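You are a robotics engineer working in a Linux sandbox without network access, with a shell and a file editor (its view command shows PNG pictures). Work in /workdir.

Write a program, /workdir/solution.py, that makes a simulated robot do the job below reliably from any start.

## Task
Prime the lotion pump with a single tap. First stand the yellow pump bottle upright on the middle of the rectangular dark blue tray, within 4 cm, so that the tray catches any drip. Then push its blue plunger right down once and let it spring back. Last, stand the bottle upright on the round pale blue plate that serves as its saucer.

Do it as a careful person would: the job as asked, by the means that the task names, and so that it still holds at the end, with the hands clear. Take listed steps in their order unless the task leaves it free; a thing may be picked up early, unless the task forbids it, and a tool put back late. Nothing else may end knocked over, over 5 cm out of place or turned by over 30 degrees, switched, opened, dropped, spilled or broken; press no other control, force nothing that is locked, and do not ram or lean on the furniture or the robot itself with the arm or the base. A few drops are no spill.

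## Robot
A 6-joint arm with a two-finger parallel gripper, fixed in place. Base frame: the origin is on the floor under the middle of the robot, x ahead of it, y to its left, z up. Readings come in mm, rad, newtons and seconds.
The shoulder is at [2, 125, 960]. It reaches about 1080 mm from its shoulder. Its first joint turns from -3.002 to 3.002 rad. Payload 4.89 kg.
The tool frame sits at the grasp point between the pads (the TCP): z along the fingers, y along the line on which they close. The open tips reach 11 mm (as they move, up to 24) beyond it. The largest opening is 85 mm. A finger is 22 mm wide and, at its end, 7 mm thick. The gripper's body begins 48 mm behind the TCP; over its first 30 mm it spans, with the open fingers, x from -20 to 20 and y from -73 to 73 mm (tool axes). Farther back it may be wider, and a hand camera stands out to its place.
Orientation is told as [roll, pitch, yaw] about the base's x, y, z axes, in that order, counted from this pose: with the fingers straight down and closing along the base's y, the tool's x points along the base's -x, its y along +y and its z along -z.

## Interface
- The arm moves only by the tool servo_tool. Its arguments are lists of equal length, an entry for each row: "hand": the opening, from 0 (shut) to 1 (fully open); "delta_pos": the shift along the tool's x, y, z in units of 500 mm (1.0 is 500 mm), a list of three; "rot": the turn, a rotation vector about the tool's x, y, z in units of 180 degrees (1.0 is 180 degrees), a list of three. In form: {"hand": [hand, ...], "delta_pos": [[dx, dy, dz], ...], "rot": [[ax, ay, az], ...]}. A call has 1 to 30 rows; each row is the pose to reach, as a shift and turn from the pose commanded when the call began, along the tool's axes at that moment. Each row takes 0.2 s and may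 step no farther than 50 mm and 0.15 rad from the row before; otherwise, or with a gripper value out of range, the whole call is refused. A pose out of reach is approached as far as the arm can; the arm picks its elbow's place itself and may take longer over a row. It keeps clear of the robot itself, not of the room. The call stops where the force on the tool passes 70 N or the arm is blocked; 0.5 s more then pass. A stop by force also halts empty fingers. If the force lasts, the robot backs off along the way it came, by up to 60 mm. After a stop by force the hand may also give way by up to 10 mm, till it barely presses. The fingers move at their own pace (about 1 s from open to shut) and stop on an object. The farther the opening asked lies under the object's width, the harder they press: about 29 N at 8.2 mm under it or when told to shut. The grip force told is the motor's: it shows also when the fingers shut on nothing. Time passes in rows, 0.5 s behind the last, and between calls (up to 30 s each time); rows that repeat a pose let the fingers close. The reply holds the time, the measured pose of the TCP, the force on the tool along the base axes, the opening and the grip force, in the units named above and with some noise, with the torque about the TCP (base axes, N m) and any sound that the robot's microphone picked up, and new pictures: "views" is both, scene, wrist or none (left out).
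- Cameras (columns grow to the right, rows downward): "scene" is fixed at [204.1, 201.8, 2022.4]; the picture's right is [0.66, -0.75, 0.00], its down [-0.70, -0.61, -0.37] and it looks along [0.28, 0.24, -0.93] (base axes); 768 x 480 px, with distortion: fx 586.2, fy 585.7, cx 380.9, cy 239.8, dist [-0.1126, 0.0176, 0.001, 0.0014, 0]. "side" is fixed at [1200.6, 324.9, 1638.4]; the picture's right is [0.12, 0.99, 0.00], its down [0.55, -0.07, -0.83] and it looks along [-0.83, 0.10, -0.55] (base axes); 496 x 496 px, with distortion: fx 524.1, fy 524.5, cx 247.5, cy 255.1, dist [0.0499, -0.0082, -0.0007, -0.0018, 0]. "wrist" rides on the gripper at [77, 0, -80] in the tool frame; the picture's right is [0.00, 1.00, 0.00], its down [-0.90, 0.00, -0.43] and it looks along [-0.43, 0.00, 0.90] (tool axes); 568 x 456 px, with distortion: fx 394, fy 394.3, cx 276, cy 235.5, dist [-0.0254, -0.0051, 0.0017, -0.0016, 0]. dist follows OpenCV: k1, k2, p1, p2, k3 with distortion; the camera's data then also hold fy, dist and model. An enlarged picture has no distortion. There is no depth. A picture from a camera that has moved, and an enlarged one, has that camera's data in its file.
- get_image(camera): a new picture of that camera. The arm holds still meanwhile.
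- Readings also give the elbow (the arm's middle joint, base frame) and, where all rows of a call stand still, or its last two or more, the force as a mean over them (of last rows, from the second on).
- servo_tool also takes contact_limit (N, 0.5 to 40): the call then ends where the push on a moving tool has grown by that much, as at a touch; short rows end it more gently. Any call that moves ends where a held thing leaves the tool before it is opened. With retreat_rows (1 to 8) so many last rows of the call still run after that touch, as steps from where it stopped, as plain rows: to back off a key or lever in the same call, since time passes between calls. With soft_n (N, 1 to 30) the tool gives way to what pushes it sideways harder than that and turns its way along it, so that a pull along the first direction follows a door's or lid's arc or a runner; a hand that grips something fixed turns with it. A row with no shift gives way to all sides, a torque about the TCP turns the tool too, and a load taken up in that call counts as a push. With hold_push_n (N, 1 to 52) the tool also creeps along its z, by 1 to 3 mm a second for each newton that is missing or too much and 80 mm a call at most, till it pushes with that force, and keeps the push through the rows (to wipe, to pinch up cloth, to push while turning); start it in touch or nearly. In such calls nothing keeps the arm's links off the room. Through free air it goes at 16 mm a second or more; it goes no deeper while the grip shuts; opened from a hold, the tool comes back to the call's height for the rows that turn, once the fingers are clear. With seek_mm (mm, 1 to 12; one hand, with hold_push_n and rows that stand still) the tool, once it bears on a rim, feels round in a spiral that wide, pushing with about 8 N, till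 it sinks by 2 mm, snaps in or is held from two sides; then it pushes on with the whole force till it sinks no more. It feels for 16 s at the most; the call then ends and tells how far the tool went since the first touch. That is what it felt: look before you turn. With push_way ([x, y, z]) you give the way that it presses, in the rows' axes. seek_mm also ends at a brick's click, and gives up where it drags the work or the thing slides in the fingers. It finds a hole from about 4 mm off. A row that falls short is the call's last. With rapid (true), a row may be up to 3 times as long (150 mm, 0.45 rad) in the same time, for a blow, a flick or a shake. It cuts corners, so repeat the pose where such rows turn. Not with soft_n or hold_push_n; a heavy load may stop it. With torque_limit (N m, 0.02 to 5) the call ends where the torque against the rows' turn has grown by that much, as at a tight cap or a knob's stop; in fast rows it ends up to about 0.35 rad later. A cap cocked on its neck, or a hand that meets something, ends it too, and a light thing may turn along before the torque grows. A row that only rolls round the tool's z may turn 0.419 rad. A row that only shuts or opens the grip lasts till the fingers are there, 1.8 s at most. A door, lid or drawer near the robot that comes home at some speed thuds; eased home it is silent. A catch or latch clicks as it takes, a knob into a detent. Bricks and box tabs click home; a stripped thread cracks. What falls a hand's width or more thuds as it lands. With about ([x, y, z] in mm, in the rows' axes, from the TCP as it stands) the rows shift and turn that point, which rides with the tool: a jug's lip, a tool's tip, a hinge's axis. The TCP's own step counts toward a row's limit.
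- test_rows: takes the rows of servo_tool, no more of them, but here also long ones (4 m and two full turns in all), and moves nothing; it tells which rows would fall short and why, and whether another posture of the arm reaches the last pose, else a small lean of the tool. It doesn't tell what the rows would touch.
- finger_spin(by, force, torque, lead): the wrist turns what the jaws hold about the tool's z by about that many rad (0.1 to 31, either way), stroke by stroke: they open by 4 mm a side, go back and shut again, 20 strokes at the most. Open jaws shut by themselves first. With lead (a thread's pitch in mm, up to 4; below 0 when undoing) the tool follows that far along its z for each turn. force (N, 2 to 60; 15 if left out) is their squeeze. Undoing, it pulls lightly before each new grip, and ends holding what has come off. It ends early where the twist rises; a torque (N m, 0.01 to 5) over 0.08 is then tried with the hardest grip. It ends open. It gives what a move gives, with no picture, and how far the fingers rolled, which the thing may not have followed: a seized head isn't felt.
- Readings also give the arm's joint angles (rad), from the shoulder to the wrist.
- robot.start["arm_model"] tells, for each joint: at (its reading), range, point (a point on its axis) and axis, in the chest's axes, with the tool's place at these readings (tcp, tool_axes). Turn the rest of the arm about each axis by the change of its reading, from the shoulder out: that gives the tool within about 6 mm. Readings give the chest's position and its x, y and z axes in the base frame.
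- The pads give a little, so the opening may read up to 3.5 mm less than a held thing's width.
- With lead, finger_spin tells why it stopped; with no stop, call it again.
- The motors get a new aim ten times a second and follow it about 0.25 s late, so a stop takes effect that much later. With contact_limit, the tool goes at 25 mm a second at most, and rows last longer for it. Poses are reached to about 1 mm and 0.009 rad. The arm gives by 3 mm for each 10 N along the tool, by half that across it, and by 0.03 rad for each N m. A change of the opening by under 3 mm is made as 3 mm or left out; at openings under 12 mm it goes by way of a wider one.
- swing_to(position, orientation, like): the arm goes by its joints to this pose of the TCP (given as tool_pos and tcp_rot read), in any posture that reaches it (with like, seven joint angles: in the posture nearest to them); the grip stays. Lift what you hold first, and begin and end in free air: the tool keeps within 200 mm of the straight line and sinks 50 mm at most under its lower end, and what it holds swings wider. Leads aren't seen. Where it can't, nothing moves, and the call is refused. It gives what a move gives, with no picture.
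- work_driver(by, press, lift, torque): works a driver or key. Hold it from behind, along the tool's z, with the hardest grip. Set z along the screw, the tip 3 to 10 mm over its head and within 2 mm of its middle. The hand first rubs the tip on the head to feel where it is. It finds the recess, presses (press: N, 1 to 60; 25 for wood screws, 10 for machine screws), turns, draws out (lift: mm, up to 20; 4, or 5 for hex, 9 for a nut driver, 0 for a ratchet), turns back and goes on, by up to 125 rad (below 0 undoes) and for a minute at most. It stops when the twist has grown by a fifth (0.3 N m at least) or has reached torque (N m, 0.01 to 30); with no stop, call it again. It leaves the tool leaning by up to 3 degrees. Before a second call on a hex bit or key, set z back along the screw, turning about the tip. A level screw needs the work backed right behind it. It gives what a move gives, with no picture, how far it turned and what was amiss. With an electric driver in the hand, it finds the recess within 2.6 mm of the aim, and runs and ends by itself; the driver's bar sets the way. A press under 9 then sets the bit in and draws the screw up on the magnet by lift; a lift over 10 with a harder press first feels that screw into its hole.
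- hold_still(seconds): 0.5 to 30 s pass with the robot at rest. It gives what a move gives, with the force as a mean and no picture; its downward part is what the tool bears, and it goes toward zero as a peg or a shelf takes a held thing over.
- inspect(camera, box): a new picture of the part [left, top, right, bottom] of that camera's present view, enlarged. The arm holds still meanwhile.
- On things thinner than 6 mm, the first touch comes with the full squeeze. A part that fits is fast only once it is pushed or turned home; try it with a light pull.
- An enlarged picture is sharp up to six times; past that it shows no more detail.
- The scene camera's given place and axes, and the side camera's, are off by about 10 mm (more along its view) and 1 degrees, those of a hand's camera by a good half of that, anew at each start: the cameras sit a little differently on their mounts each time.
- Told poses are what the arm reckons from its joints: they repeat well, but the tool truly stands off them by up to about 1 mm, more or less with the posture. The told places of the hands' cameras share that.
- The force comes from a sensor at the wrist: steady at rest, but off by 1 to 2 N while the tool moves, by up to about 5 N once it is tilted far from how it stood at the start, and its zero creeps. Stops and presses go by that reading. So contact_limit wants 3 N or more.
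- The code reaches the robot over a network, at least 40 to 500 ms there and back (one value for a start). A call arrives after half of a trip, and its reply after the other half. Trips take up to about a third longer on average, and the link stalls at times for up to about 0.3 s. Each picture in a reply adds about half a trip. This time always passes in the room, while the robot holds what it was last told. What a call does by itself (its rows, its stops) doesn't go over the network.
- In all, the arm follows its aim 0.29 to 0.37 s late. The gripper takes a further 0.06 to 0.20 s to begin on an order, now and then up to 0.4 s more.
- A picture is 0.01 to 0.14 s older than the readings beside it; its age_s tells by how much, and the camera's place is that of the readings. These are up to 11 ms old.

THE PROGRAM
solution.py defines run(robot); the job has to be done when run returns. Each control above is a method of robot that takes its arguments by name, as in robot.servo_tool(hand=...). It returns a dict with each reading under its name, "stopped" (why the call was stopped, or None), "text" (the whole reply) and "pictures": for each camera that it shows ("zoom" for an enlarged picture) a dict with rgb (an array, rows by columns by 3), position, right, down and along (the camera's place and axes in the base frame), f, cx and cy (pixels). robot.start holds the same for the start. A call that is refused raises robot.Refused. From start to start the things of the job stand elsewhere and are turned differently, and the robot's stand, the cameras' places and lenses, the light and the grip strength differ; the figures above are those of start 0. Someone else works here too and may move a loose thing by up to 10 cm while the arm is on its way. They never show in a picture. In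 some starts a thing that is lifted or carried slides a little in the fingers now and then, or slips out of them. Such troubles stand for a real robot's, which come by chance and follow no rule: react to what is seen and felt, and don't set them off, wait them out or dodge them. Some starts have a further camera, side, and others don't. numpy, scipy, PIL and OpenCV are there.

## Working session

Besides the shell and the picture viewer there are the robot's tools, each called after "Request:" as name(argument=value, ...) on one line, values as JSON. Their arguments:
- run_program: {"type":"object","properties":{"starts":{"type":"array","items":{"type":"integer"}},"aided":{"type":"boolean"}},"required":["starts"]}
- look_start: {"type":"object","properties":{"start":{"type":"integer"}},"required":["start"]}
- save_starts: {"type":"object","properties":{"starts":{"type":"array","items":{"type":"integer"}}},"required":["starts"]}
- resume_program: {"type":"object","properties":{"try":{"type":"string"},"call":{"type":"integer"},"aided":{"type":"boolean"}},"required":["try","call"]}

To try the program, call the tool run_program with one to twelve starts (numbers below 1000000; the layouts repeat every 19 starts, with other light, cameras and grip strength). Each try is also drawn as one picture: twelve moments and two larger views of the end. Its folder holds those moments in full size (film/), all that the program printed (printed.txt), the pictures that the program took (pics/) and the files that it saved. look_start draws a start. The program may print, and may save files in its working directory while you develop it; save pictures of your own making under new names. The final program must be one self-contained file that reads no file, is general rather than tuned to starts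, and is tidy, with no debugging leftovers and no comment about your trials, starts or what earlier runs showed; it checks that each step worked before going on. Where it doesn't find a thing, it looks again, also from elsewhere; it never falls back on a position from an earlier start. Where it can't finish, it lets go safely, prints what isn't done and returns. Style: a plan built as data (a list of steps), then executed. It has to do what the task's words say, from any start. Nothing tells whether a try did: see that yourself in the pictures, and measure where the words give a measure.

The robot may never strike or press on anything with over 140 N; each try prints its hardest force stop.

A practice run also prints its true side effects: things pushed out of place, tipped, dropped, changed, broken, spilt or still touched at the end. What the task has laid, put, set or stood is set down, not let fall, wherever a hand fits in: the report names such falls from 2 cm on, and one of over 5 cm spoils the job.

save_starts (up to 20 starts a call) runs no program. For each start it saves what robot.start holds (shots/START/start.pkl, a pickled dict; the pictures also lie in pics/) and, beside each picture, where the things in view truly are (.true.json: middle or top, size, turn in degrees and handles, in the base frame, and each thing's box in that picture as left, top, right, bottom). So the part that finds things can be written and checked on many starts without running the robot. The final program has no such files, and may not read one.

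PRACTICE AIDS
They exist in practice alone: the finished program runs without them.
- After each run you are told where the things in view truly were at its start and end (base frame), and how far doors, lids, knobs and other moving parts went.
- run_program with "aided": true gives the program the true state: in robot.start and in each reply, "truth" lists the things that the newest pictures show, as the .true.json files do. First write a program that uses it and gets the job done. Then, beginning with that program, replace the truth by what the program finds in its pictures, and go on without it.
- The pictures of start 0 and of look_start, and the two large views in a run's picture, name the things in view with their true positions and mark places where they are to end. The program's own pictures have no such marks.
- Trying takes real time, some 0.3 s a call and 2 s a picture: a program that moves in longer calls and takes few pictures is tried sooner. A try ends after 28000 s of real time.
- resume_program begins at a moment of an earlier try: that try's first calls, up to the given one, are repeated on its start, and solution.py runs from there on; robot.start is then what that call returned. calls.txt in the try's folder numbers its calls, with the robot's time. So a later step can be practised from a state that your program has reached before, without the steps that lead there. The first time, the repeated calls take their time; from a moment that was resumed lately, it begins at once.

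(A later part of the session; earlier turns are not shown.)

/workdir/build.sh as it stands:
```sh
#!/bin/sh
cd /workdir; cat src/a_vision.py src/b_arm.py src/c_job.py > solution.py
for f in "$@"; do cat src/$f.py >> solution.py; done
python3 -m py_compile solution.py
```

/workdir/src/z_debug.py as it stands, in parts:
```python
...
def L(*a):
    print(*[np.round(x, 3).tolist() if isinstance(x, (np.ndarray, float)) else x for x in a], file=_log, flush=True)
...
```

```bash
cd /workdir; cat src/b_arm.py src/z_debug.py
```

```text
# ---------------------------------------------------------------- the arm

FINGERS_DOWN = np.diag([-1.0, 1.0, -1.0])
ROW_TIME = 0.2


def tool_axes(yaw, lean):
    """Fingers down, the camera on the side away from `yaw`, the tips leaning out towards it."""
    return turn("z", yaw) @ turn("y", -lean) @ FINGERS_DOWN


def tip_reach(width):
    """How far the fingertips stand out beyond the tool's point at this opening."""
    return np.sqrt(57.0 ** 2 - (width / 2 - 5) ** 2) - 32.0


class Arm:
    """Straight moves to poses in the base frame, the last readings, and pictures with the robot masked."""

    def __init__(self, robot):
        self.robot = robot
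        self.reading = robot.start
        self.opening = 1.0
        self.mount = np.zeros(6)
        self.model = robot.start["arm_model"]
        self.chest = np.array(robot.start["chest position"], float)
        wrist = robot.start["pictures"]["wrist"]
        self.camera = (np.array(wrist["position"]) - self.position) @ self.axes
        self.gaze = np.array(wrist["along"]) @ self.axes

    @property
    def position(self):
        return np.array(self.reading["tool_pos"], float)

    @property
    def axes(self):
        return Rotation.from_euler("xyz", self.reading["tcp_rot"]).as_matrix() @ FINGERS_DOWN

    @property
    def width(self):
        return self.reading["gripper_width"]

    @property
    def push(self):
        """The upward force on the tool."""
        return self.reading.get("mean force", self.reading["wrist_force"])[2]

    def bearing(self, place):
        """The direction in which the arm reaches out to a place."""
        offset = place[:2] - self.chest[:2] - self.model["point"][0][:2]
        return np.arctan2(offset[1], offset[0])

    def _step_to(self, position, axes):
        return (position - self.position) @ self.axes, Rotation.from_matrix(self.axes.T @ axes).as_rotvec()

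    def _rows(self, steps):
        return {"hand": [float(self.opening)] * len(steps),
                "delta_pos": [(shift / 500).tolist() for shift, _ in steps],
                "rot": [(spin / np.pi).tolist() for _, spin in steps]}

    def can_reach(self, *poses):
        reply = self.robot.test_rows(**self._rows([self._step_to(*pose) for pose in poses]))
        return not str(reply.get("would fall short", "")).startswith("row")

    def move(self, position, axes=None, speed=170.0, spin_rate=0.65, rest=0, **options):
        """Goes straight to a pose and stays for `rest` rows. Returns why it was stopped, or None."""
        axes = self.axes if axes is None else axes
        while True:
            shift, spin = self._step_to(position, axes)
            seconds = max(np.linalg.norm(shift) / speed, np.linalg.norm(spin) / spin_rate)
            count = max(1, int(np.ceil(seconds / ROW_TIME)))
            shares = [min(row / count, 1.0) for row in range(1, count + rest + 1)][:30]
            self.reading = self.robot.servo_tool(**self._rows([(shift * s, spin * s) for s in shares]), **options)
            if self.reading["stopped"] or count + rest <= 30:
                return self.reading["stopped"]

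    def rise(self, height, **options):
        return self.move(self.position + height * UP, **options)

    def set_fingers(self, opening):
        self.opening = opening
        self.move(self.position)

    def joint_places(self):
        """Points along the arm, from its base to the tool."""
        points = np.array(self.model["point"] + [self.model["tcp"]], float)
        axes = np.array(self.model["axis"], float)
        for joint, change in enumerate(np.subtract(self.reading["joint angles"], self.model["at"])):
            swing = Rotation.from_rotvec(axes[joint] * change).as_matrix()
            points[joint + 1:] = (points[joint + 1:] - points[joint]) @ swing.T + points[joint]
            axes[joint + 1:] = axes[joint + 1:] @ swing.T
        upper_arm = points[3] + axes[3] * ((points[1] - points[3]) @ axes[3])
        wrist = points[6] + axes[6] * ((points[5] - points[6]) @ axes[6])
        return np.array([*points[:2], upper_arm, *points[3:6], wrist, points[7]]) + self.chest

    def view(self, camera, picture=None):
        if picture is None:
            self.reading = self.robot.get_image(camera=camera)
            picture = self.reading["pictures"][camera]
        if camera == "wrist":
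            view = View(picture, self.mount)
            inner, tip = self.width / 2, tip_reach(self.width)
            finger = np.array([(x, y, z) for x in (-13, 13) for y, z in
                               ((inner - 1, tip + 1), (inner + 11, tip + 1), (inner - 1, -45), (inner + 36, -45))])
            for side in (1, -1):
                solid = (finger * [1, side, 1]) @ self.axes.T + self.position
                view.cover(view.hidden, solid, 5 if self.mount.any() else 25)
        else:
            view = View(picture, np.zeros(6))
            ball = 85.0 * np.r_[oval(1, 1, 0, 12), oval(0.7, 0.7, 0.7, 8), oval(0.7, 0.7, -0.7, 8), [UP, -UP]]
            places = self.joint_places()
            for a, b in zip(places, places[1:]):
                view.cover(view.hidden, np.r_[a + ball, b + ball], 0)
        return view


# ---------------------------------------------------------------- DEV ONLY
import pickle, functools, time
_log = open("log.txt", "w")
_calls = []
def L(*a):
    print(*[np.round(x, 3).tolist() if isinstance(x, (np.ndarray, float)) else x for x in a], file=_log, flush=True)
def _p(p): return f"[{p[0]:.1f} {p[1]:.1f} {p[2]:.1f} t{np.degrees(tilt_of(p)):.1f} y{np.degrees(wrap(p[5])):.0f}]"
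class Spy:
    def __init__(s, r): s.r = r; s.start = r.start; s.Refused = r.Refused; _calls.append(("start", {}, r.start))
    def __getattr__(s, k):
        def call(**kw):
            r = getattr(s.r, k)(**kw); _calls.append((k, kw, r))
            if k == "test_rows":
                if "row" in r["text"][:25]: L("   #%d" % (len(_calls) - 1), r["text"][:90])
                return r
            L("   #%d" % (len(_calls) - 1), k[:5], r["time_s"], r["tool_pos"], "Fz", r.get("mean force", r["wrist_force"])[2], "w", r["gripper_width"], (r["stopped"] or "")[:50], r.get("sound", ""))
            for t in r.get("truth", []) if r["pictures"] else []:
                if t["name"] == "lotion pump bottle": L("      TRUE bottle", t["centre"][:2], t["foot_top_z"][0], "yaw", wrap(t["yaw"] + 180, 360), "tilt", t["tilt"])
            return r
        return call
def _trace(name):
    f = getattr(Job, name)
    @functools.wraps(f)
    def g(self, *a, **k):
        if name not in ("search", "sight_hold", "gauge_level"): L(">", name, *[x for x in a if isinstance(x, str)])
        t = time.process_time(); r = f(self, *a, **k)
        if name == "search": L("      see", a[1], r and f"{_p(r.pose)} sup {r.support:.2f} sh {r.share:.2f}", f"{time.process_time()-t:.1f}s")
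        if name == "sight_hold": L("      hold", _p(self.pose["bottle"]), "foot in tool", np.round(self.held[0], 1))
        if name in ("calibrate", "gauge_level"): L("  =", name, r, "level", float(self.level), np.round(self.arm.mount, 1), *[n + _p(p) for n, p in self.pose.items()])
        return r
    setattr(Job, name, g)
for _n in "search sight_hold calibrate gauge_level find pick_up close_on_collar bring_over lower release recover poise_over_plunger check let_go".split(): _trace(_n)
_run = run
def run(robot):
    try: _run(Spy(robot))
    finally: pickle.dump(_calls, open("calls.pkl", "wb"))
```

```bash
cd /workdir; cat src/c_job.py; cat dev.py mont.py summ.py
```

```text
# ---------------------------------------------------------------- the job

NAMES = ("bottle", "tray", "plate")
OPEN = 0.8              # the fingers' opening round the collar
TIP_HEIGHT = 200.5      # the fingertips' height over the bottle's foot in the grip
ABOVE = 75.0            # this far over the grip the fingers clear the pump's head
LIFT = 43.0             # the carried foot's height over the counter: it clears the rims even after a slide
LEANS = (0.26, 0.4, 0.55)   # a leaning tool reaches farther than an upright one
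WANDER = 140.0          # how far from its last place a thing is sought first
TOLERANCE = {"tray": 20.0, "plate": 14.0}
HARDEST_TAP = 58.0
GIVE = 0.3              # the arm's give along the tool, mm/N


class Failure(Exception):
    """A step can't be finished."""


class Slipped(Exception):
    """The collar has left the fingers."""


class Job:
    def __init__(self, robot):
        self.robot = robot
        self.arm = Arm(robot)
        self.pose = {}
        self.level = self.arm.chest[2]
        self.calibrated = False
        self.held = None        # the bottle's foot and axes in the tool's frame

    # ------------------------------------------------------------ seeing

    def slack(self, name):
        height = 15.0 if not self.calibrated else 6.0 if name == "bottle" else 1.0
        return np.array([30.0, 30.0, height, 0.0, 0.0, 0.0 if name == "plate" else 0.4])

    def search(self, view, name, middle, radius, bottle=None, last=None):
        """The best fit of a thing within `radius` of a place, or None if the picture doesn't show it."""
        sighting = Sighting(view, name, view.mask_with(bottle))
        if name == "bottle":
            guesses = guess_standing_bottle(view, self.level + 2, middle, radius)
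        else:
            score, guess = guess_flat(sighting, self.level, middle, radius)
            guesses = [guess] if score > 0.25 else []
        if last is not None:
            guesses.append(last)
        fits = [judge(sighting, fit_outlines([sighting], {name: guess}, {name: self.slack(name)})[name])
                for guess in guesses]
        least = 0.2 if radius <= WANDER else 0.45
        fits = [fit for fit in fits if fit.support > 0.72 and fit.share > least]
        return max(fits, key=lambda fit: fit.support + 0.2 * fit.share, default=None)

    def sight(self, view, name, radius=WANDER):
        """Looks for a thing round its last place and notes where it is. Tells whether it was seen."""
        last = self.pose.get(name)
        middle, radius = (self.arm.position, 700.0) if last is None else (last, radius)
        fit = self.search(view, name, middle, radius, None if name == "bottle" else self.pose.get("bottle"), last)
        if fit is not None:
            self.pose[name] = fit.pose
        return fit is not None

    def look(self, target, distance, swing=0.0, lean=-0.15):
        """A wrist picture of a place, from as near to `distance` as the arm reaches."""
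        arm = self.arm
        clear = self.level + HEAD_TOP + 55
        if arm.position[2] < clear - 25:
            arm.rise(clear - 20 - arm.position[2], speed=100)
        for more in np.arange(0, 0.6, 0.1):
            axes = tool_axes(arm.bearing(target) + swing, lean + more)
            position = target - axes @ (arm.camera + distance * arm.gaze)
            position[2] = max(position[2], clear)
            if arm.can_reach((position, axes)):
                break
        if arm.move(position, axes, rest=1):
            raise Failure("the arm was stopped on its way to a viewpoint")
        return arm.view("wrist")

    def room_views(self):
        return [self.arm.view(camera) for camera in ("scene", "side") if camera in self.robot.start["pictures"]]

    def rough_places(self, views, names):
        """Where the fixed cameras see these things: near enough to aim the wrist camera."""
        places = {}
        for view in views:
            for name in names:
                fit = None if name in places else self.search(view, name, self.arm.chest, 1100.0)
                if fit is not None:
                    places[name] = fit.pose
        return places

    def gauge_level(self, view):
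        """The counter's height, from how large the plate or the tray looks."""
        for name in ("plate", "tray"):
            sighting = Sighting(view, name, view.hidden)
            score, guess = max((guess_flat(sighting, self.arm.chest[2] + rise, self.arm.chest, 1100.0)
                                for rise in np.arange(-250, 101, 50)), key=lambda trial: trial[0])
            if score > 0.45:
                pose = fit_outlines([sighting], {name: guess}, {name: self.slack(name) * [1, 1, 3, 1, 1, 1]})[name]
                if judge(sighting, pose).support > 0.8:
                    self.level = pose[2]
                    return True
        return False

    def viewpoints(self, name):
        """Where to look for a thing: its last place, where the fixed cameras see it, then all round."""
        if name in self.pose:
            yield self.pose[name][:3], 0.0
            yield self.pose[name][:3], 0.8
        for place in self.rough_places(self.room_views(), [name]).values():
            yield place[:3], -0.5
        for bearing in (0.7, 0.0, 1.4, -0.7, -1.4):
            yield np.r_[self.arm.chest[:2] + 650 * np.array([np.cos(bearing), np.sin(bearing)]), self.level], 0.0

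    def find(self, name):
        """Goes looking for a thing with an empty hand."""
        for place, swing in self.viewpoints(name):
            if self.sight(self.look(np.r_[place[:2], self.level + 60], 470.0, swing), name, 700.0):
                return
        raise Failure(f"the {name} is nowhere to be seen")

    def survey(self):
        """Finds the three things, and the wrist camera's true mount from several views of them."""
        start = self.robot.start["pictures"]
        views = [self.arm.view(camera, start[camera]) for camera in ("scene", "side") if camera in start]
        if not any(self.gauge_level(view) for view in views):
            self.arm.move(self.arm.chest + [-50, 380, 380], tool_axes(np.pi / 2, 0), rest=1)
            views = self.room_views()
            if not any(self.gauge_level(view) for view in views):
                raise Failure("neither the plate nor the tray is to be seen")
        self.pose = self.rough_places(views, NAMES)
        for name in NAMES:
            if name not in self.pose:
                self.find(name)
        for _ in range(3):
            if self.calibrate():
                return
        raise Failure("the wrist pictures don't agree on where the things are")

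    def calibrate(self):
        middle = (self.pose["tray"][:3] + self.pose["plate"][:3]) / 2
        sightings = []
        for swing, lean in ((None, -0.15), (-1.25, 0.3), (0.0, -0.2), (1.25, 0.3)):
            if swing is None:
                view = self.look(middle, 520.0, 0.0, lean)
            else:
                view = self.look(self.pose["bottle"][:3] + 215 * UP, 225.0, swing, lean)
            if not self.sight(view, "bottle"):
                self.find("bottle")
                return False
            sightings.append(Sighting(view, "bottle", view.hidden))
            sightings += [Sighting(view, name, view.mask_with(self.pose["bottle"]))
                          for name in ("tray", "plate") if self.sight(view, name)]
        seen = {sighting.name: np.r_[self.pose[sighting.name][:2], self.level, self.pose[sighting.name][3:]]
                for sighting in sightings}
        fitted = fit_outlines(sightings, seen, {name: self.slack(name) for name in seen},
                              (22.0, 15.0, 10.0, 6.0, 4.0, 2.5, 1.5, 1.5), calibrate=True)
        if any(judge(sighting, fitted[sighting.name]).support < 0.6 for sighting in sightings):
            self.arm.mount[:] = 0
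            return False
        self.level, self.calibrated = fitted["bottle"][2], True
        self.pose.update(fitted)
        for name in NAMES:
            if name not in fitted:
                self.pose[name][2] = self.level
                self.find(name)
        return True

    def stands_on(self, name):
        """Whether the bottle, as last seen, stands upright on the middle of the tray or the plate."""
        bottle = self.pose["bottle"]
        return (apart(bottle, self.pose[name]) < TOLERANCE[name] and tilt_of(bottle) < 0.05
                and abs(bottle[2] - self.level - FLOOR[name]) < 6)

    def check(self, name):
        """Looks afresh at the bottle and the tray or the plate, and tells whether it stands there."""
        view = self.arm.view("wrist")
        for thing in ("bottle", name):
            if not self.sight(view, thing):
                self.find(thing)
        return self.stands_on(name)

    # ------------------------------------------------------------ holding the bottle

    def grip_pose(self, heading, lean):
        """The tool's pose with the collar between the pads."""
        bottle = self.pose["bottle"]
        axes = axes_of(bottle) @ tool_axes(heading - bottle[5], lean)
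        beyond = (COLLAR_MIDDLE - TIP_HEIGHT) / np.cos(lean) - tip_reach(COLLAR_WIDTH)
        return placed(COLLAR_MIDDLE * UP, bottle) + beyond * axes[:, 2], axes

    def choose_grip(self, name):
        """A heading with the nozzle between the fingers, and the least lean that reaches the goal too."""
        arm, bottle, goal = self.arm, self.pose["bottle"], self.pose[name]
        heading = arm.bearing(bottle) + wrap(bottle[5] - arm.bearing(bottle), np.pi)
        for lean in LEANS:
            position, axes = self.grip_pose(heading, lean)
            over_goal = np.r_[goal[:2], position[2] + ABOVE], tool_axes(arm.bearing(goal), lean)
            if arm.can_reach((position + ABOVE * UP, axes), over_goal):
                return heading, lean
        return heading, LEANS[0]

    def pick_up(self, name):
        """Takes the bottle by its collar, looking again above it and before the fingers shut."""
        arm = self.arm
        arm.opening = OPEN
        for _ in range(6):
            heading, lean = self.choose_grip(name)
            position, axes = self.grip_pose(heading, lean)
            if arm.move(position + ABOVE * UP, axes, rest=1):
                raise Failure("the arm was stopped on its way to the bottle")
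            if not self.sight(arm.view("wrist"), "bottle"):
                self.find("bottle")
                continue
            heading += wrap(self.pose["bottle"][5] - heading, np.pi)
            position, axes = self.grip_pose(heading, lean)
            if apart(position, arm.position) > 10 or Rotation.from_matrix(axes.T @ arm.axes).magnitude() > 0.15:
                continue
            arm.move(position + 55 * UP, axes, speed=80)
            if not arm.move(position, axes, speed=40, contact_limit=4) and self.close_on_collar(heading, lean):
                return
            arm.set_fingers(OPEN)
            arm.rise(position[2] + ABOVE - arm.position[2], speed=80)
        raise Failure("the fingers couldn't get round the bottle's collar")

    def close_on_collar(self, heading, lean):
        arm = self.arm
        if not self.sight(arm.view("wrist"), "bottle"):
            return False
        position, axes = self.grip_pose(heading, lean)
        if np.linalg.norm(position - arm.position) > 8 or arm.move(position, axes, speed=15, contact_limit=4):
            return False
        arm.set_fingers(0.0)
        if abs(arm.width - COLLAR_WIDTH) > 3.5:
            return False
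        self.note_hold(self.pose["bottle"])
        return True

    def note_hold(self, pose):
        self.pose["bottle"] = pose
        self.held = (pose[:3] - self.arm.position) @ self.arm.axes, self.arm.axes.T @ axes_of(pose)

    def follow_hold(self, stopped=None):
        """Moves the bottle's noted pose along with the tool, after making sure that it is still held."""
        if self.arm.width < COLLAR_WIDTH - 4 or "left the tool" in (stopped or ""):
            raise Slipped
        foot, axes = self.held
        self.pose["bottle"] = pose_of(self.arm.position + self.arm.axes @ foot, self.arm.axes @ axes)

    def sight_hold(self, view):
        """Sees how far the bottle has slid in the fingers."""
        sighting = Sighting(view, "bottle", view.hidden)
        slack = {"bottle": np.array([2.0, 2.0, 6.0, 0.008, 0.008, 0.08])}
        guesses = [self.pose["bottle"] - [0, 0, slide, 0, 0, 0] for slide in (0, 6, 12)]
        best = max((judge(sighting, fit_outlines([sighting], {"bottle": guess}, slack, (5.0, 3.0, 2.0, 1.2))["bottle"])
                    for guess in guesses), key=lambda fit: fit.support)
        if best.support > 0.6:
            self.note_hold(best.pose)

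    def carry(self, place, heading=None, speed=80.0):
        """Brings the held bottle's foot, upright, to a place; the tool turns to `heading` if that is given."""
        arm = self.arm
        swing = 0.0 if heading is None else wrap(heading - np.arctan2(-arm.axes[1, 0], -arm.axes[0, 0]))
        foot, axes = self.held
        tool = turn("z", self.pose["bottle"][5] + swing) @ axes.T
        stopped = arm.move(place - tool @ foot, tool, speed=speed, spin_rate=0.45, rest=2)
        self.follow_hold(stopped)
        if stopped:
            raise Failure("the carried bottle ran into something")

    def heading_at(self, name):
        """Outwards from the robot; at the tray, with the nozzle as near its long axis as that allows."""
        goal = self.pose[name]
        outwards = self.arm.bearing(goal)
        return outwards + (np.clip(wrap(goal[5] - outwards, np.pi), -0.35, 0.35) if name == "tray" else 0.0)

    def bring_over(self, name):
        """Carries the bottle over the tray or the plate, following that if it has been moved."""
        height = self.level + LIFT
        self.carry(np.r_[self.pose["bottle"][:2], height], speed=50.0)
        detours = [(-70.0, 0.0), (-40.0, 110.0), (-40.0, -110.0)]
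        offset = np.zeros(3)
        for _ in range(7):
            self.carry(np.r_[self.pose[name][:2], height] + offset, self.heading_at(name))
            view = self.arm.view("wrist")
            self.sight_hold(view)
            if self.sight(view, name):
                offset = np.zeros(3)
                if apart(self.pose["bottle"], self.pose[name]) < 10:
                    self.carry(np.r_[self.pose[name][:2], self.pose["bottle"][2]], speed=30.0)
                    if apart(self.pose["bottle"], self.pose[name]) < 4:
                        return
            elif detours:
                offset = turn("z", self.arm.bearing(self.pose[name])) @ np.r_[detours.pop(0), 0]
            else:
                break
        raise Failure(f"the bottle couldn't be brought over the {name}")

    def lower(self, lowest):
        """Lowers the held bottle till something bears it, its foot no lower than `lowest`."""
        arm = self.arm
        self.follow_hold(arm.rise(0, rest=2))
        hanging = arm.push
        for _ in range(5):
            self.follow_hold(arm.rise(lowest - self.pose["bottle"][2], speed=25, contact_limit=4))
            self.follow_hold(arm.rise(-1.0, rest=3))
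            if arm.push > hanging + 2.5:
                return True
        return False

    def release(self):
        self.arm.set_fingers(OPEN)
        self.held = None
        self.arm.rise(ABOVE, speed=90, rest=1)

    def set_down(self, name):
        floor = self.level + FLOOR[name]
        for _ in range(3):
            self.bring_over(name)
            if self.lower(floor - 6):
                self.sight_hold(self.arm.view("wrist"))
                if self.pose["bottle"][2] < floor + 6:
                    self.release()
                    return
        raise Failure(f"the bottle doesn't come to rest on the {name}")

    def recover(self):
        """After a slip: lets the bottle settle, and finds it again."""
        self.release()
        self.pose["bottle"][2:5] = self.level + 2, 0, 0
        if not self.sight(self.arm.view("wrist"), "bottle"):
            self.find("bottle")

    # ------------------------------------------------------------ the steps

    def stand_on(self, name):
        for _ in range(6):
            try:
                self.pick_up(name)
                self.set_down(name)
                if self.check(name):
                    return
            except Slipped:
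                print("The bottle slipped out of the fingers; taking it again.")
                self.recover()
        raise Failure(f"the bottle doesn't stay on the {name}")

    def tap_pose(self, height):
        """The shut fingertips this far over the plunger, the tool as upright as the arm's reach allows."""
        arm, bottle = self.arm, self.pose["bottle"]
        heading = arm.bearing(bottle) + wrap(bottle[5] - arm.bearing(bottle), np.pi)
        for lean in (0.0,) + LEANS:
            axes = tool_axes(heading, lean)
            lowest_edge = axes @ [9.0 if lean else 0.0, 0, tip_reach(0)]
            position = placed(HEAD_TOP * UP, bottle) - lowest_edge
            if arm.can_reach((position + 35 * UP, axes)):
                break
        return position + height * UP, axes

    def poise_over_plunger(self):
        """Brings the shut fingers just over the plunger of the bottle, which must still be on the tray."""
        arm = self.arm
        for _ in range(4):
            arm.opening = OPEN
            arm.move(*self.tap_pose(35.0), rest=1)
            before = self.pose["bottle"]
            if not self.check("tray"):
                self.stand_on("tray")
            elif apart(before, self.pose["bottle"]) < 8 and apart(arm.position, before) < 25:
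                arm.set_fingers(0.0)
                arm.move(*self.tap_pose(7.0), speed=60, rest=2)
                return
        raise Failure("the fingers couldn't be brought over the plunger")

    def tap(self):
        """One stroke of the plunger, down to where the force climbs faster than its spring explains."""
        arm = self.arm
        self.poise_over_plunger()
        free, top = arm.push, arm.position[2] - 7.0
        if not arm.rise(-13.0, speed=20, contact_limit=3):
            raise Failure("the fingers didn't meet the plunger")
        touch = height, force = arm.position[2], arm.push - free
        depth, rate, bottomed = STROKE + 2.0, None, False
        while not bottomed and force < HARDEST_TAP - 8 and touch[0] - height < STROKE + 5:
            stopped = arm.rise(-depth, speed=45)
            sunk, grown = height - arm.position[2], arm.push - free - force
            height, force = height - sunk, force + grown
            if rate is None:
                rate = grown / max(sunk, 1.0)
            else:
                bottomed = grown > rate * sunk + 3.5 and touch[0] - height > STROKE - 4
            depth = max(STROKE - (touch[0] - height), 0) * (1 + rate * GIVE) + 2.5
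            if stopped:
                break
        arm.rise(top + 35 - arm.position[2], speed=100, rest=1)
        if not bottomed:
            raise Failure("the plunger wasn't felt to reach its stop")
        arm.set_fingers(OPEN)
        self.check("tray")

    def withdraw(self):
        """Takes the hand away, and sets the bottle right if it has left the plate meanwhile."""
        for _ in range(3):
            self.look(self.pose["bottle"][:3] + 120 * UP, 360.0, 0.0, 0.15)
            if self.check("plate"):
                return
            self.stand_on("plate")
        raise Failure("the bottle doesn't stay on the plate")

    def let_go(self):
        """Sets down what is held and lifts the hand clear."""
        try:
            if self.held is not None:
                self.lower(self.level - 4)
        except Slipped:
            pass
        self.arm.set_fingers(OPEN)
        self.arm.rise(max(self.level + HEAD_TOP + 60 - self.arm.position[2], 0.0), speed=90)


PLAN = [
    ("find the bottle, the tray and the plate", Job.survey, ()),
    ("stand the bottle on the middle of the tray", Job.stand_on, ("tray",)),
    ("push the plunger right down once and let it spring back", Job.tap, ()),
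    ("stand the bottle on the plate", Job.stand_on, ("plate",)),
    ("take the hand clear", Job.withdraw, ()),
]


def run(robot):
    job = Job(robot)
    for index, (text, step, arguments) in enumerate(PLAN):
        try:
            step(job, *arguments)
        except (Failure, robot.Refused) as trouble:
            job.let_go()
            print(f"Stopped: {trouble}. Not done: " + "; ".join(later[0] for later in PLAN[index:]) + ".")
            return
    print("Done: the pump is primed and the bottle stands on the plate.")
import pickle,json,glob,time,numpy as np
exec(open('src/a_vision.py').read()+open('src/b_arm.py').read())
class Fake:
    def __init__(s,start): s.start=start
def truth_of(T):
    o={}
    if 'lotion pump bottle' in T:
        b=T['lotion pump bottle'];o['bottle']=np.r_[b['centre'][:2],b['centre'][2]-111,0,0,np.radians(b['yaw']+180)]
    if 'plastic tray inside' in T: t=T['plastic tray inside'];o['tray']=np.r_[t['top'][:2],910,0,0,np.radians(t['yaw'])]
    if 'side plate' in T: o['plate']=np.r_[T['side plate']['centre'][:2],910,0,0,0]
    return o
def shot(s):
    st=pickle.load(open(f'shots/{s}/start.pkl','rb'));T={}
    for f in glob.glob(f'shots/{s}/pics/*.true.json'):
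        for t in json.load(open(f))['things']: T[t['name']]=t
    return st,truth_of(T)
def draw(view,poses,k=1):
    im=np.ascontiguousarray(view.rgb[...,::-1].clip(0,255).astype('u1'));im[view.hidden>0]=im[view.hidden>0]//2+np.uint8([50,0,50])
    im=cv2.resize(im,None,fx=k,fy=k)
    for n,p in poses.items():
        if p is None: continue
        for part in SHAPES[n]: cv2.polylines(im,[cv2.convexHull(((view.project(placed(part.points,p))*k+(k-1)/2)*16).astype('i4'))],True,(0,0,255),1,cv2.LINE_AA,4)
    return im
import sys,cv2,numpy as np
def mont(files,out,cols,scale=1.0,labels=None):
    ims=[cv2.imread(f) if isinstance(f,str) else f for f in files]
    ims=[cv2.resize(i,None,fx=scale,fy=scale,interpolation=cv2.INTER_AREA if scale<1 else cv2.INTER_CUBIC) for i in ims]
    h=max(i.shape[0] for i in ims);w=max(i.shape[1] for i in ims)
    rows=(len(ims)+cols-1)//cols
    M=np.zeros((rows*h,cols*w,3),np.uint8)
    for k,i in enumerate(ims):
        r,c=divmod(k,cols);M[r*h:r*h+i.shape[0],c*w:c*w+i.shape[1]]=i
        if labels: cv2.putText(M,str(labels[k]),(c*w+4,r*h+18),0,0.6,(0,255,0),2)
    cv2.imwrite(out,M)
if __name__=='__main__':
    mont(sys.argv[4:],sys.argv[1],int(sys.argv[2]),float(sys.argv[3]),[f.split('/')[-3][-8:]+'/'+f.split('/')[-1][:-4] if f.count('/')>1 else f for f in sys.argv[4:]])
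import pickle,json,glob,sys,numpy as np
for s in map(int,sys.argv[1:]):
    st=pickle.load(open(f'shots/{s}/start.pkl','rb'))
    T={}
    for f in glob.glob(f'shots/{s}/pics/*.true.json'):
        for t in json.load(open(f))['things']: T[t['name']]=t
    print(s,'tool',st['tool_pos'],st['tcp_rot'],'chest',st['chest position'],list(st['pictures']), st['joint angles'])
    for c,p in st['pictures'].items(): print('    ',c,p['position'],p['along'],p['f'],p['rgb'].shape)
    for n,t in T.items(): print('   ',n,{k:v for k,v in t.items() if k not in('name','box','moves','axis')})
```

```bash
cd /workdir; python3 - <<'E'
import re
p='src/b_arm.py'; s=open(p).read()
s=s.replace('''            self.reading = self.robot.get_image(camera=camera)
            picture = self.reading["pictures"][camera]
''','''            picture = self.robot.get_image(camera=camera)["pictures"][camera]
''')
open(p,'w').write(s)
p='src/z_debug.py'; s=open(p).read()
s=s.replace('''            L("   #%d" % (len(_calls) - 1), k[:5], r["time_s"]''','''            if "time_s" in r: L("   #%d" % (len(_calls) - 1), k[:5], r["time_s"]''')
s=s.replace('''if "row" in r["text"][:25]: L("   #%d" % (len(_calls) - 1), r["text"][:90])''','''L("   #%d" % (len(_calls) - 1), repr(r.get("would fall short"))[:70])''')
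open(p,'w').write(s)
E
./build.sh z_debug; ls runs
```

```text
002_start0
003_start0
004_start1
004_start2
004_start3
004_start4
004_start5
004_start6
005_start10
005_start11
005_start12
005_start13
005_start14
005_start15
005_start16
005_start17
005_start18
005_start7
005_start8
005_start9
006_start17
```

Request:
run_program(starts=[17], aided=true)

```text
start 17: the program ran to its end; ended at 92 s after 67 calls; force stops 0; side effects: none; picture: runs/007_start17/film.png
truly, at the start (base frame, mm): lotion pump bottle middle [452.0, 499.0, 1021.0], turned 77.0 degrees; plastic tray inside top [703.0, 351.0, 914.0], turned -135.0 degrees; lotion pump bottle pump middle [449.0, 489.0, 1153.0], slid to -0.0 (shut 0.0, open 13.0); side plate middle [389.0, 700.0, 922.0], turned -135.0 degrees
truly, at the end (base frame, mm): lotion pump bottle middle [388.0, 698.0, 1026.0], turned 67.0 degrees; plastic tray inside top [703.0, 351.0, 914.0], turned -135.0 degrees; lotion pump bottle pump middle [385.0, 689.0, 1158.0], slid to -0.0 (shut 0.0, open 13.0); side plate middle [389.0, 700.0, 922.0], turned -135.0 degrees; receipt middle [198.0, 792.0, 911.0], its own corners [[262.0, 834.0, 910.0], [189.0, 868.0, 910.0], [134.0, 750.0, 910.0], [207.0, 716.0, 910.0]], 100% lying open
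truly, parts that move: lotion pump bottle pump slides from 0 (shut) to 13 (open) mm: -0 at the start, -0 to 13 on the way, -0 at the end; clothespin jaw turns from 0 (shut) to 12 (open) degrees: -0 at the start, -0 to -0 on the way, -0 at the end; clothespin jaw turns from 0 (shut) to 12 (open) degrees: -0 at the start, -0 to -0 on the way, -0 at the end; clothespin jaw turns from 0 (shut) to 12 (open) degrees: -0 at the start, -0 to -0 on the way, -0 at the end
Done: the pump is primed and the bottle stands on the plate.
```

```bash
cd /workdir; cat runs/007_start17/log.txt
```

```text
  = gauge_level True level 899.65 [0.0, 0.0, 0.0, 0.0, 0.0, 0.0]
      see bottle [443.2 502.0 902.8 t0.0 y-103] sup 0.98 sh 1.00 0.1s
      see tray [690.8 354.5 894.0 t0.0 y45] sup 0.98 sh 1.00 1.3s
      see plate [378.2 703.1 900.1 t0.0 y0] sup 1.00 sh 1.00 0.1s
> calibrate
   #1 None
   #2 servo 5.5 [476.2, 464.2, 1303.9] Fz 0.7 w 85.2  
      TRUE bottle [452.0, 499.0] 910.0 yaw -103.0 tilt 0
      see bottle [457.3 497.6 900.9 t0.0 y-103] sup 0.97 sh 1.00 0.1s
      see tray [708.0 351.9 899.8 t0.0 y45] sup 0.97 sh 0.69 0.2s
      see plate [394.5 700.0 899.7 t0.0 y0] sup 1.00 sh 0.71 0.0s
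   #4 None
   #5 servo 9.1 [405.0, 516.9, 1227.4] Fz 1.5 w 85.2  
      TRUE bottle [452.0, 499.0] 910.0 yaw -103.0 tilt 0
      see bottle [457.5 491.6 901.3 t0.0 y-103] sup 0.94 sh 1.00 0.2s
      see tray [708.2 344.4 904.1 t0.0 y45] sup 1.00 sh 0.77 0.2s
      see plate [395.9 693.0 899.2 t0.0 y0] sup 1.00 sh 0.25 0.0s
   #7 None
   #8 servo 13.0 [459.9, 495.3, 1240.3] Fz 0.2 w 85.2  
      TRUE bottle [452.0, 499.0] 910.0 yaw -103.0 tilt 0
      see bottle [456.9 497.4 898.6 t0.0 y-103] sup 1.00 sh 1.00 0.1s
      see tray [707.8 351.1 899.0 t0.0 y45] sup 0.92 sh 0.33 0.2s
      see plate [394.1 699.6 899.8 t0.0 y0] sup 1.00 sh 0.67 0.0s
   #10 None
   #11 servo 16.8 [487.5, 451.1, 1225.3] Fz -0.5 w 85.2  
      TRUE bottle [452.0, 499.0] 910.0 yaw -103.0 tilt 0
      see bottle [451.4 506.9 901.8 t0.0 y-104] sup 0.92 sh 1.00 0.1s
      see tray None 0.2s
      see plate [387.2 706.5 904.5 t0.0 y0] sup 1.00 sh 0.47 0.0s
  = calibrate True level 909.412 [-5.3, 1.4, -0.3, -4.7, -1.0, 10.3] bottle[451.7 498.1 909.4 t0.0 y-103] tray[702.1 350.9 909.4 t0.0 y45] plate[388.6 699.3 909.1 t0.0 y0]
> pick_up tray
   #13 None
   #14 servo 20.2 [450.7, 494.9, 1208.1] Fz 0.2 w 68.4  
      TRUE bottle [452.0, 499.0] 910.0 yaw -103.0 tilt 0
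      see bottle [451.6 498.5 909.3 t0.0 y-103] sup 0.96 sh 0.97 0.0s
   #16 servo 21.6 [451.2, 495.2, 1188.0] Fz 0.8 w 68.4  
   #17 servo 24.5 [450.4, 495.1, 1133.1] Fz 0.8 w 68.4  
> close_on_collar
      TRUE bottle [452.0, 499.0] 910.0 yaw -103.0 tilt 0
      see bottle [451.6 498.5 909.1 t0.0 y-103] sup 0.89 sh 0.89 0.2s
   #19 servo 25.8 [451.4, 494.8, 1131.6] Fz 0.6 w 68.4  
   #20 servo 27.5 [451.2, 494.9, 1131.9] Fz 0.6 w 32.9  
> bring_over tray
   #21 servo 29.6 [451.1, 495.2, 1175.0] Fz -5.95 w 32.9  
   #22 servo 34.6 [701.3, 348.6, 1174.0] Fz -5.81 w 32.9  
      TRUE bottle [703.0, 352.0] 952.0 yaw -135.0 tilt 1
      hold [702.3 351.9 950.8 t0.5 y-135] foot in tool [54.5, 2.0, 216.4]
      see tray [703.2 351.5 908.1 t0.0 y45] sup 0.98 sh 0.38 0.2s
   #24 servo 36.4 [699.2, 349.0, 1174.0] Fz -6.34 w 32.9  
> lower
   #25 servo 37.7 [699.2, 349.0, 1174.0] Fz -6.39 w 32.9  
   #26 servo 40.4 [699.4, 348.2, 1135.9] Fz -5.4 w 32.9 stopped in row 9: the force on the tool changed by 
   #27 servo 41.9 [699.5, 348.3, 1135.9] Fz -2.93 w 32.9  
      TRUE bottle [702.0, 351.0] 914.0 yaw -135.0 tilt 0
      hold [701.9 351.2 913.0 t0.2 y-135] foot in tool [55.2, 1.9, 216.0]
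> release
   #29 servo 43.7 [699.5, 348.4, 1135.0] Fz -0.04 w 68.0  
   #30 servo 45.8 [699.2, 348.2, 1210.1] Fz 0.9 w 68.0  
> check tray
      TRUE bottle [702.0, 351.0] 914.0 yaw -135.0 tilt 0
      see bottle [701.9 351.3 913.1 t0.0 y-135] sup 0.96 sh 0.97 0.1s
      see tray [702.5 351.1 908.4 t0.0 y45] sup 0.98 sh 0.42 0.2s
> poise_over_plunger
   #32 None
   #33 servo 48.0 [702.0, 351.8, 1222.8] Fz 0.3 w 68.0  
> check tray
      TRUE bottle [702.0, 351.0] 914.0 yaw -135.0 tilt 0
      see bottle [701.7 351.0 912.8 t0.0 y-135] sup 0.97 sh 1.00 0.1s
      see tray [702.6 350.9 908.0 t0.0 y45] sup 0.99 sh 0.68 0.2s
   #35 servo 50.4 [702.3, 351.9, 1223.0] Fz 0.72 w 0.0  
   #36 None
   #37 servo 52.3 [701.4, 350.7, 1194.3] Fz 1.22 w 0.0  
   #38 servo 53.9 [701.2, 350.5, 1186.4] Fz 3.0 w 0.0 stopped in row 4: the force on the tool changed by 
   #39 servo 55.0 [701.0, 350.7, 1177.9] Fz 15.8 w 0.0  
   #40 servo 56.1 [700.8, 350.5, 1174.2] Fz 25.2 w 0.0  
   #41 servo 57.6 [702.2, 350.8, 1209.6] Fz 1.2 w 0.0  
   #42 servo 59.6 [702.1, 350.8, 1209.6] Fz 0.77 w 68.0  
> check tray
      TRUE bottle [702.0, 351.0] 914.0 yaw -135.0 tilt 0
      see bottle [701.6 350.8 912.7 t0.0 y-135] sup 0.92 sh 1.00 0.1s
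      see tray [702.6 350.6 907.8 t0.0 y45] sup 0.99 sh 0.68 0.2s
> pick_up plate
   #44 None
   #45 servo 61.5 [699.1, 347.8, 1211.1] Fz 0.4 w 68.0  
      TRUE bottle [702.0, 351.0] 914.0 yaw -135.0 tilt 0
      see bottle [701.9 351.3 913.1 t0.0 y-135] sup 0.95 sh 0.98 0.1s
   #47 servo 63.0 [699.3, 349.0, 1192.1] Fz 1.2 w 68.0  
   #48 servo 65.9 [699.4, 349.4, 1137.0] Fz 0.5 w 68.0  
> close_on_collar
      TRUE bottle [702.0, 351.0] 914.0 yaw -135.0 tilt 0
      see bottle [702.3 351.5 912.6 t0.0 y-136] sup 0.79 sh 0.90 0.1s
   #50 servo 67.2 [700.3, 349.7, 1135.4] Fz 1.1 w 68.0  
   #51 servo 68.9 [700.3, 349.7, 1135.5] Fz 1.32 w 32.9  
> bring_over plate
   #52 servo 70.9 [700.1, 349.2, 1175.4] Fz -6.32 w 32.9  
   #53 servo 77.6 [386.5, 696.6, 1175.7] Fz -6.1 w 32.9  
   #54 servo 78.9 [388.2, 697.0, 1174.4] Fz -6.3 w 32.9  
      TRUE bottle [389.0, 698.0] 950.0 yaw -113.0 tilt 1
      hold [389.8 698.8 947.7 t0.5 y-112] foot in tool [56.7, 0.2, 219.5]
      see plate [388.3 699.0 909.0 t0.0 y0] sup 1.00 sh 0.43 0.0s
   #56 servo 80.5 [388.0, 698.5, 1174.8] Fz -6.19 w 32.9  
> lower
   #57 servo 81.9 [388.0, 698.5, 1174.9] Fz -6.18 w 32.9  
   #58 servo 84.4 [387.8, 698.8, 1138.8] Fz -5.3 w 32.9 stopped in row 8: the force on the tool changed by 
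   #59 servo 85.9 [388.1, 698.6, 1138.7] Fz -3.21 w 32.9  
      TRUE bottle [388.0, 698.0] 915.0 yaw -113.0 tilt 0
      hold [388.0 697.9 912.8 t0.1 y-112] foot in tool [56.8, -0.2, 218.6]
> release
   #61 servo 87.7 [388.3, 698.3, 1137.7] Fz 0.18 w 68.0  
   #62 servo 89.6 [387.8, 698.2, 1213.0] Fz 0.0 w 68.0  
> check plate
      TRUE bottle [388.0, 698.0] 915.0 yaw -113.0 tilt 0
      see bottle [388.4 697.9 913.5 t0.1 y-113] sup 0.89 sh 0.97 0.1s
      see plate [388.5 699.3 909.1 t0.0 y0] sup 1.00 sh 0.45 0.0s
   #64 None
   #65 servo 91.8 [339.4, 594.8, 1263.6] Fz 0.1 w 68.0  
      TRUE bottle [388.0, 698.0] 915.0 yaw -113.0 tilt 0
> check plate
      TRUE bottle [388.0, 698.0] 915.0 yaw -113.0 tilt 0
      see bottle [388.7 698.2 912.5 t0.1 y-111] sup 0.82 sh 1.00 0.2s
      see plate [389.0 699.7 908.9 t0.0 y0] sup 1.00 sh 0.82 0.0s
```

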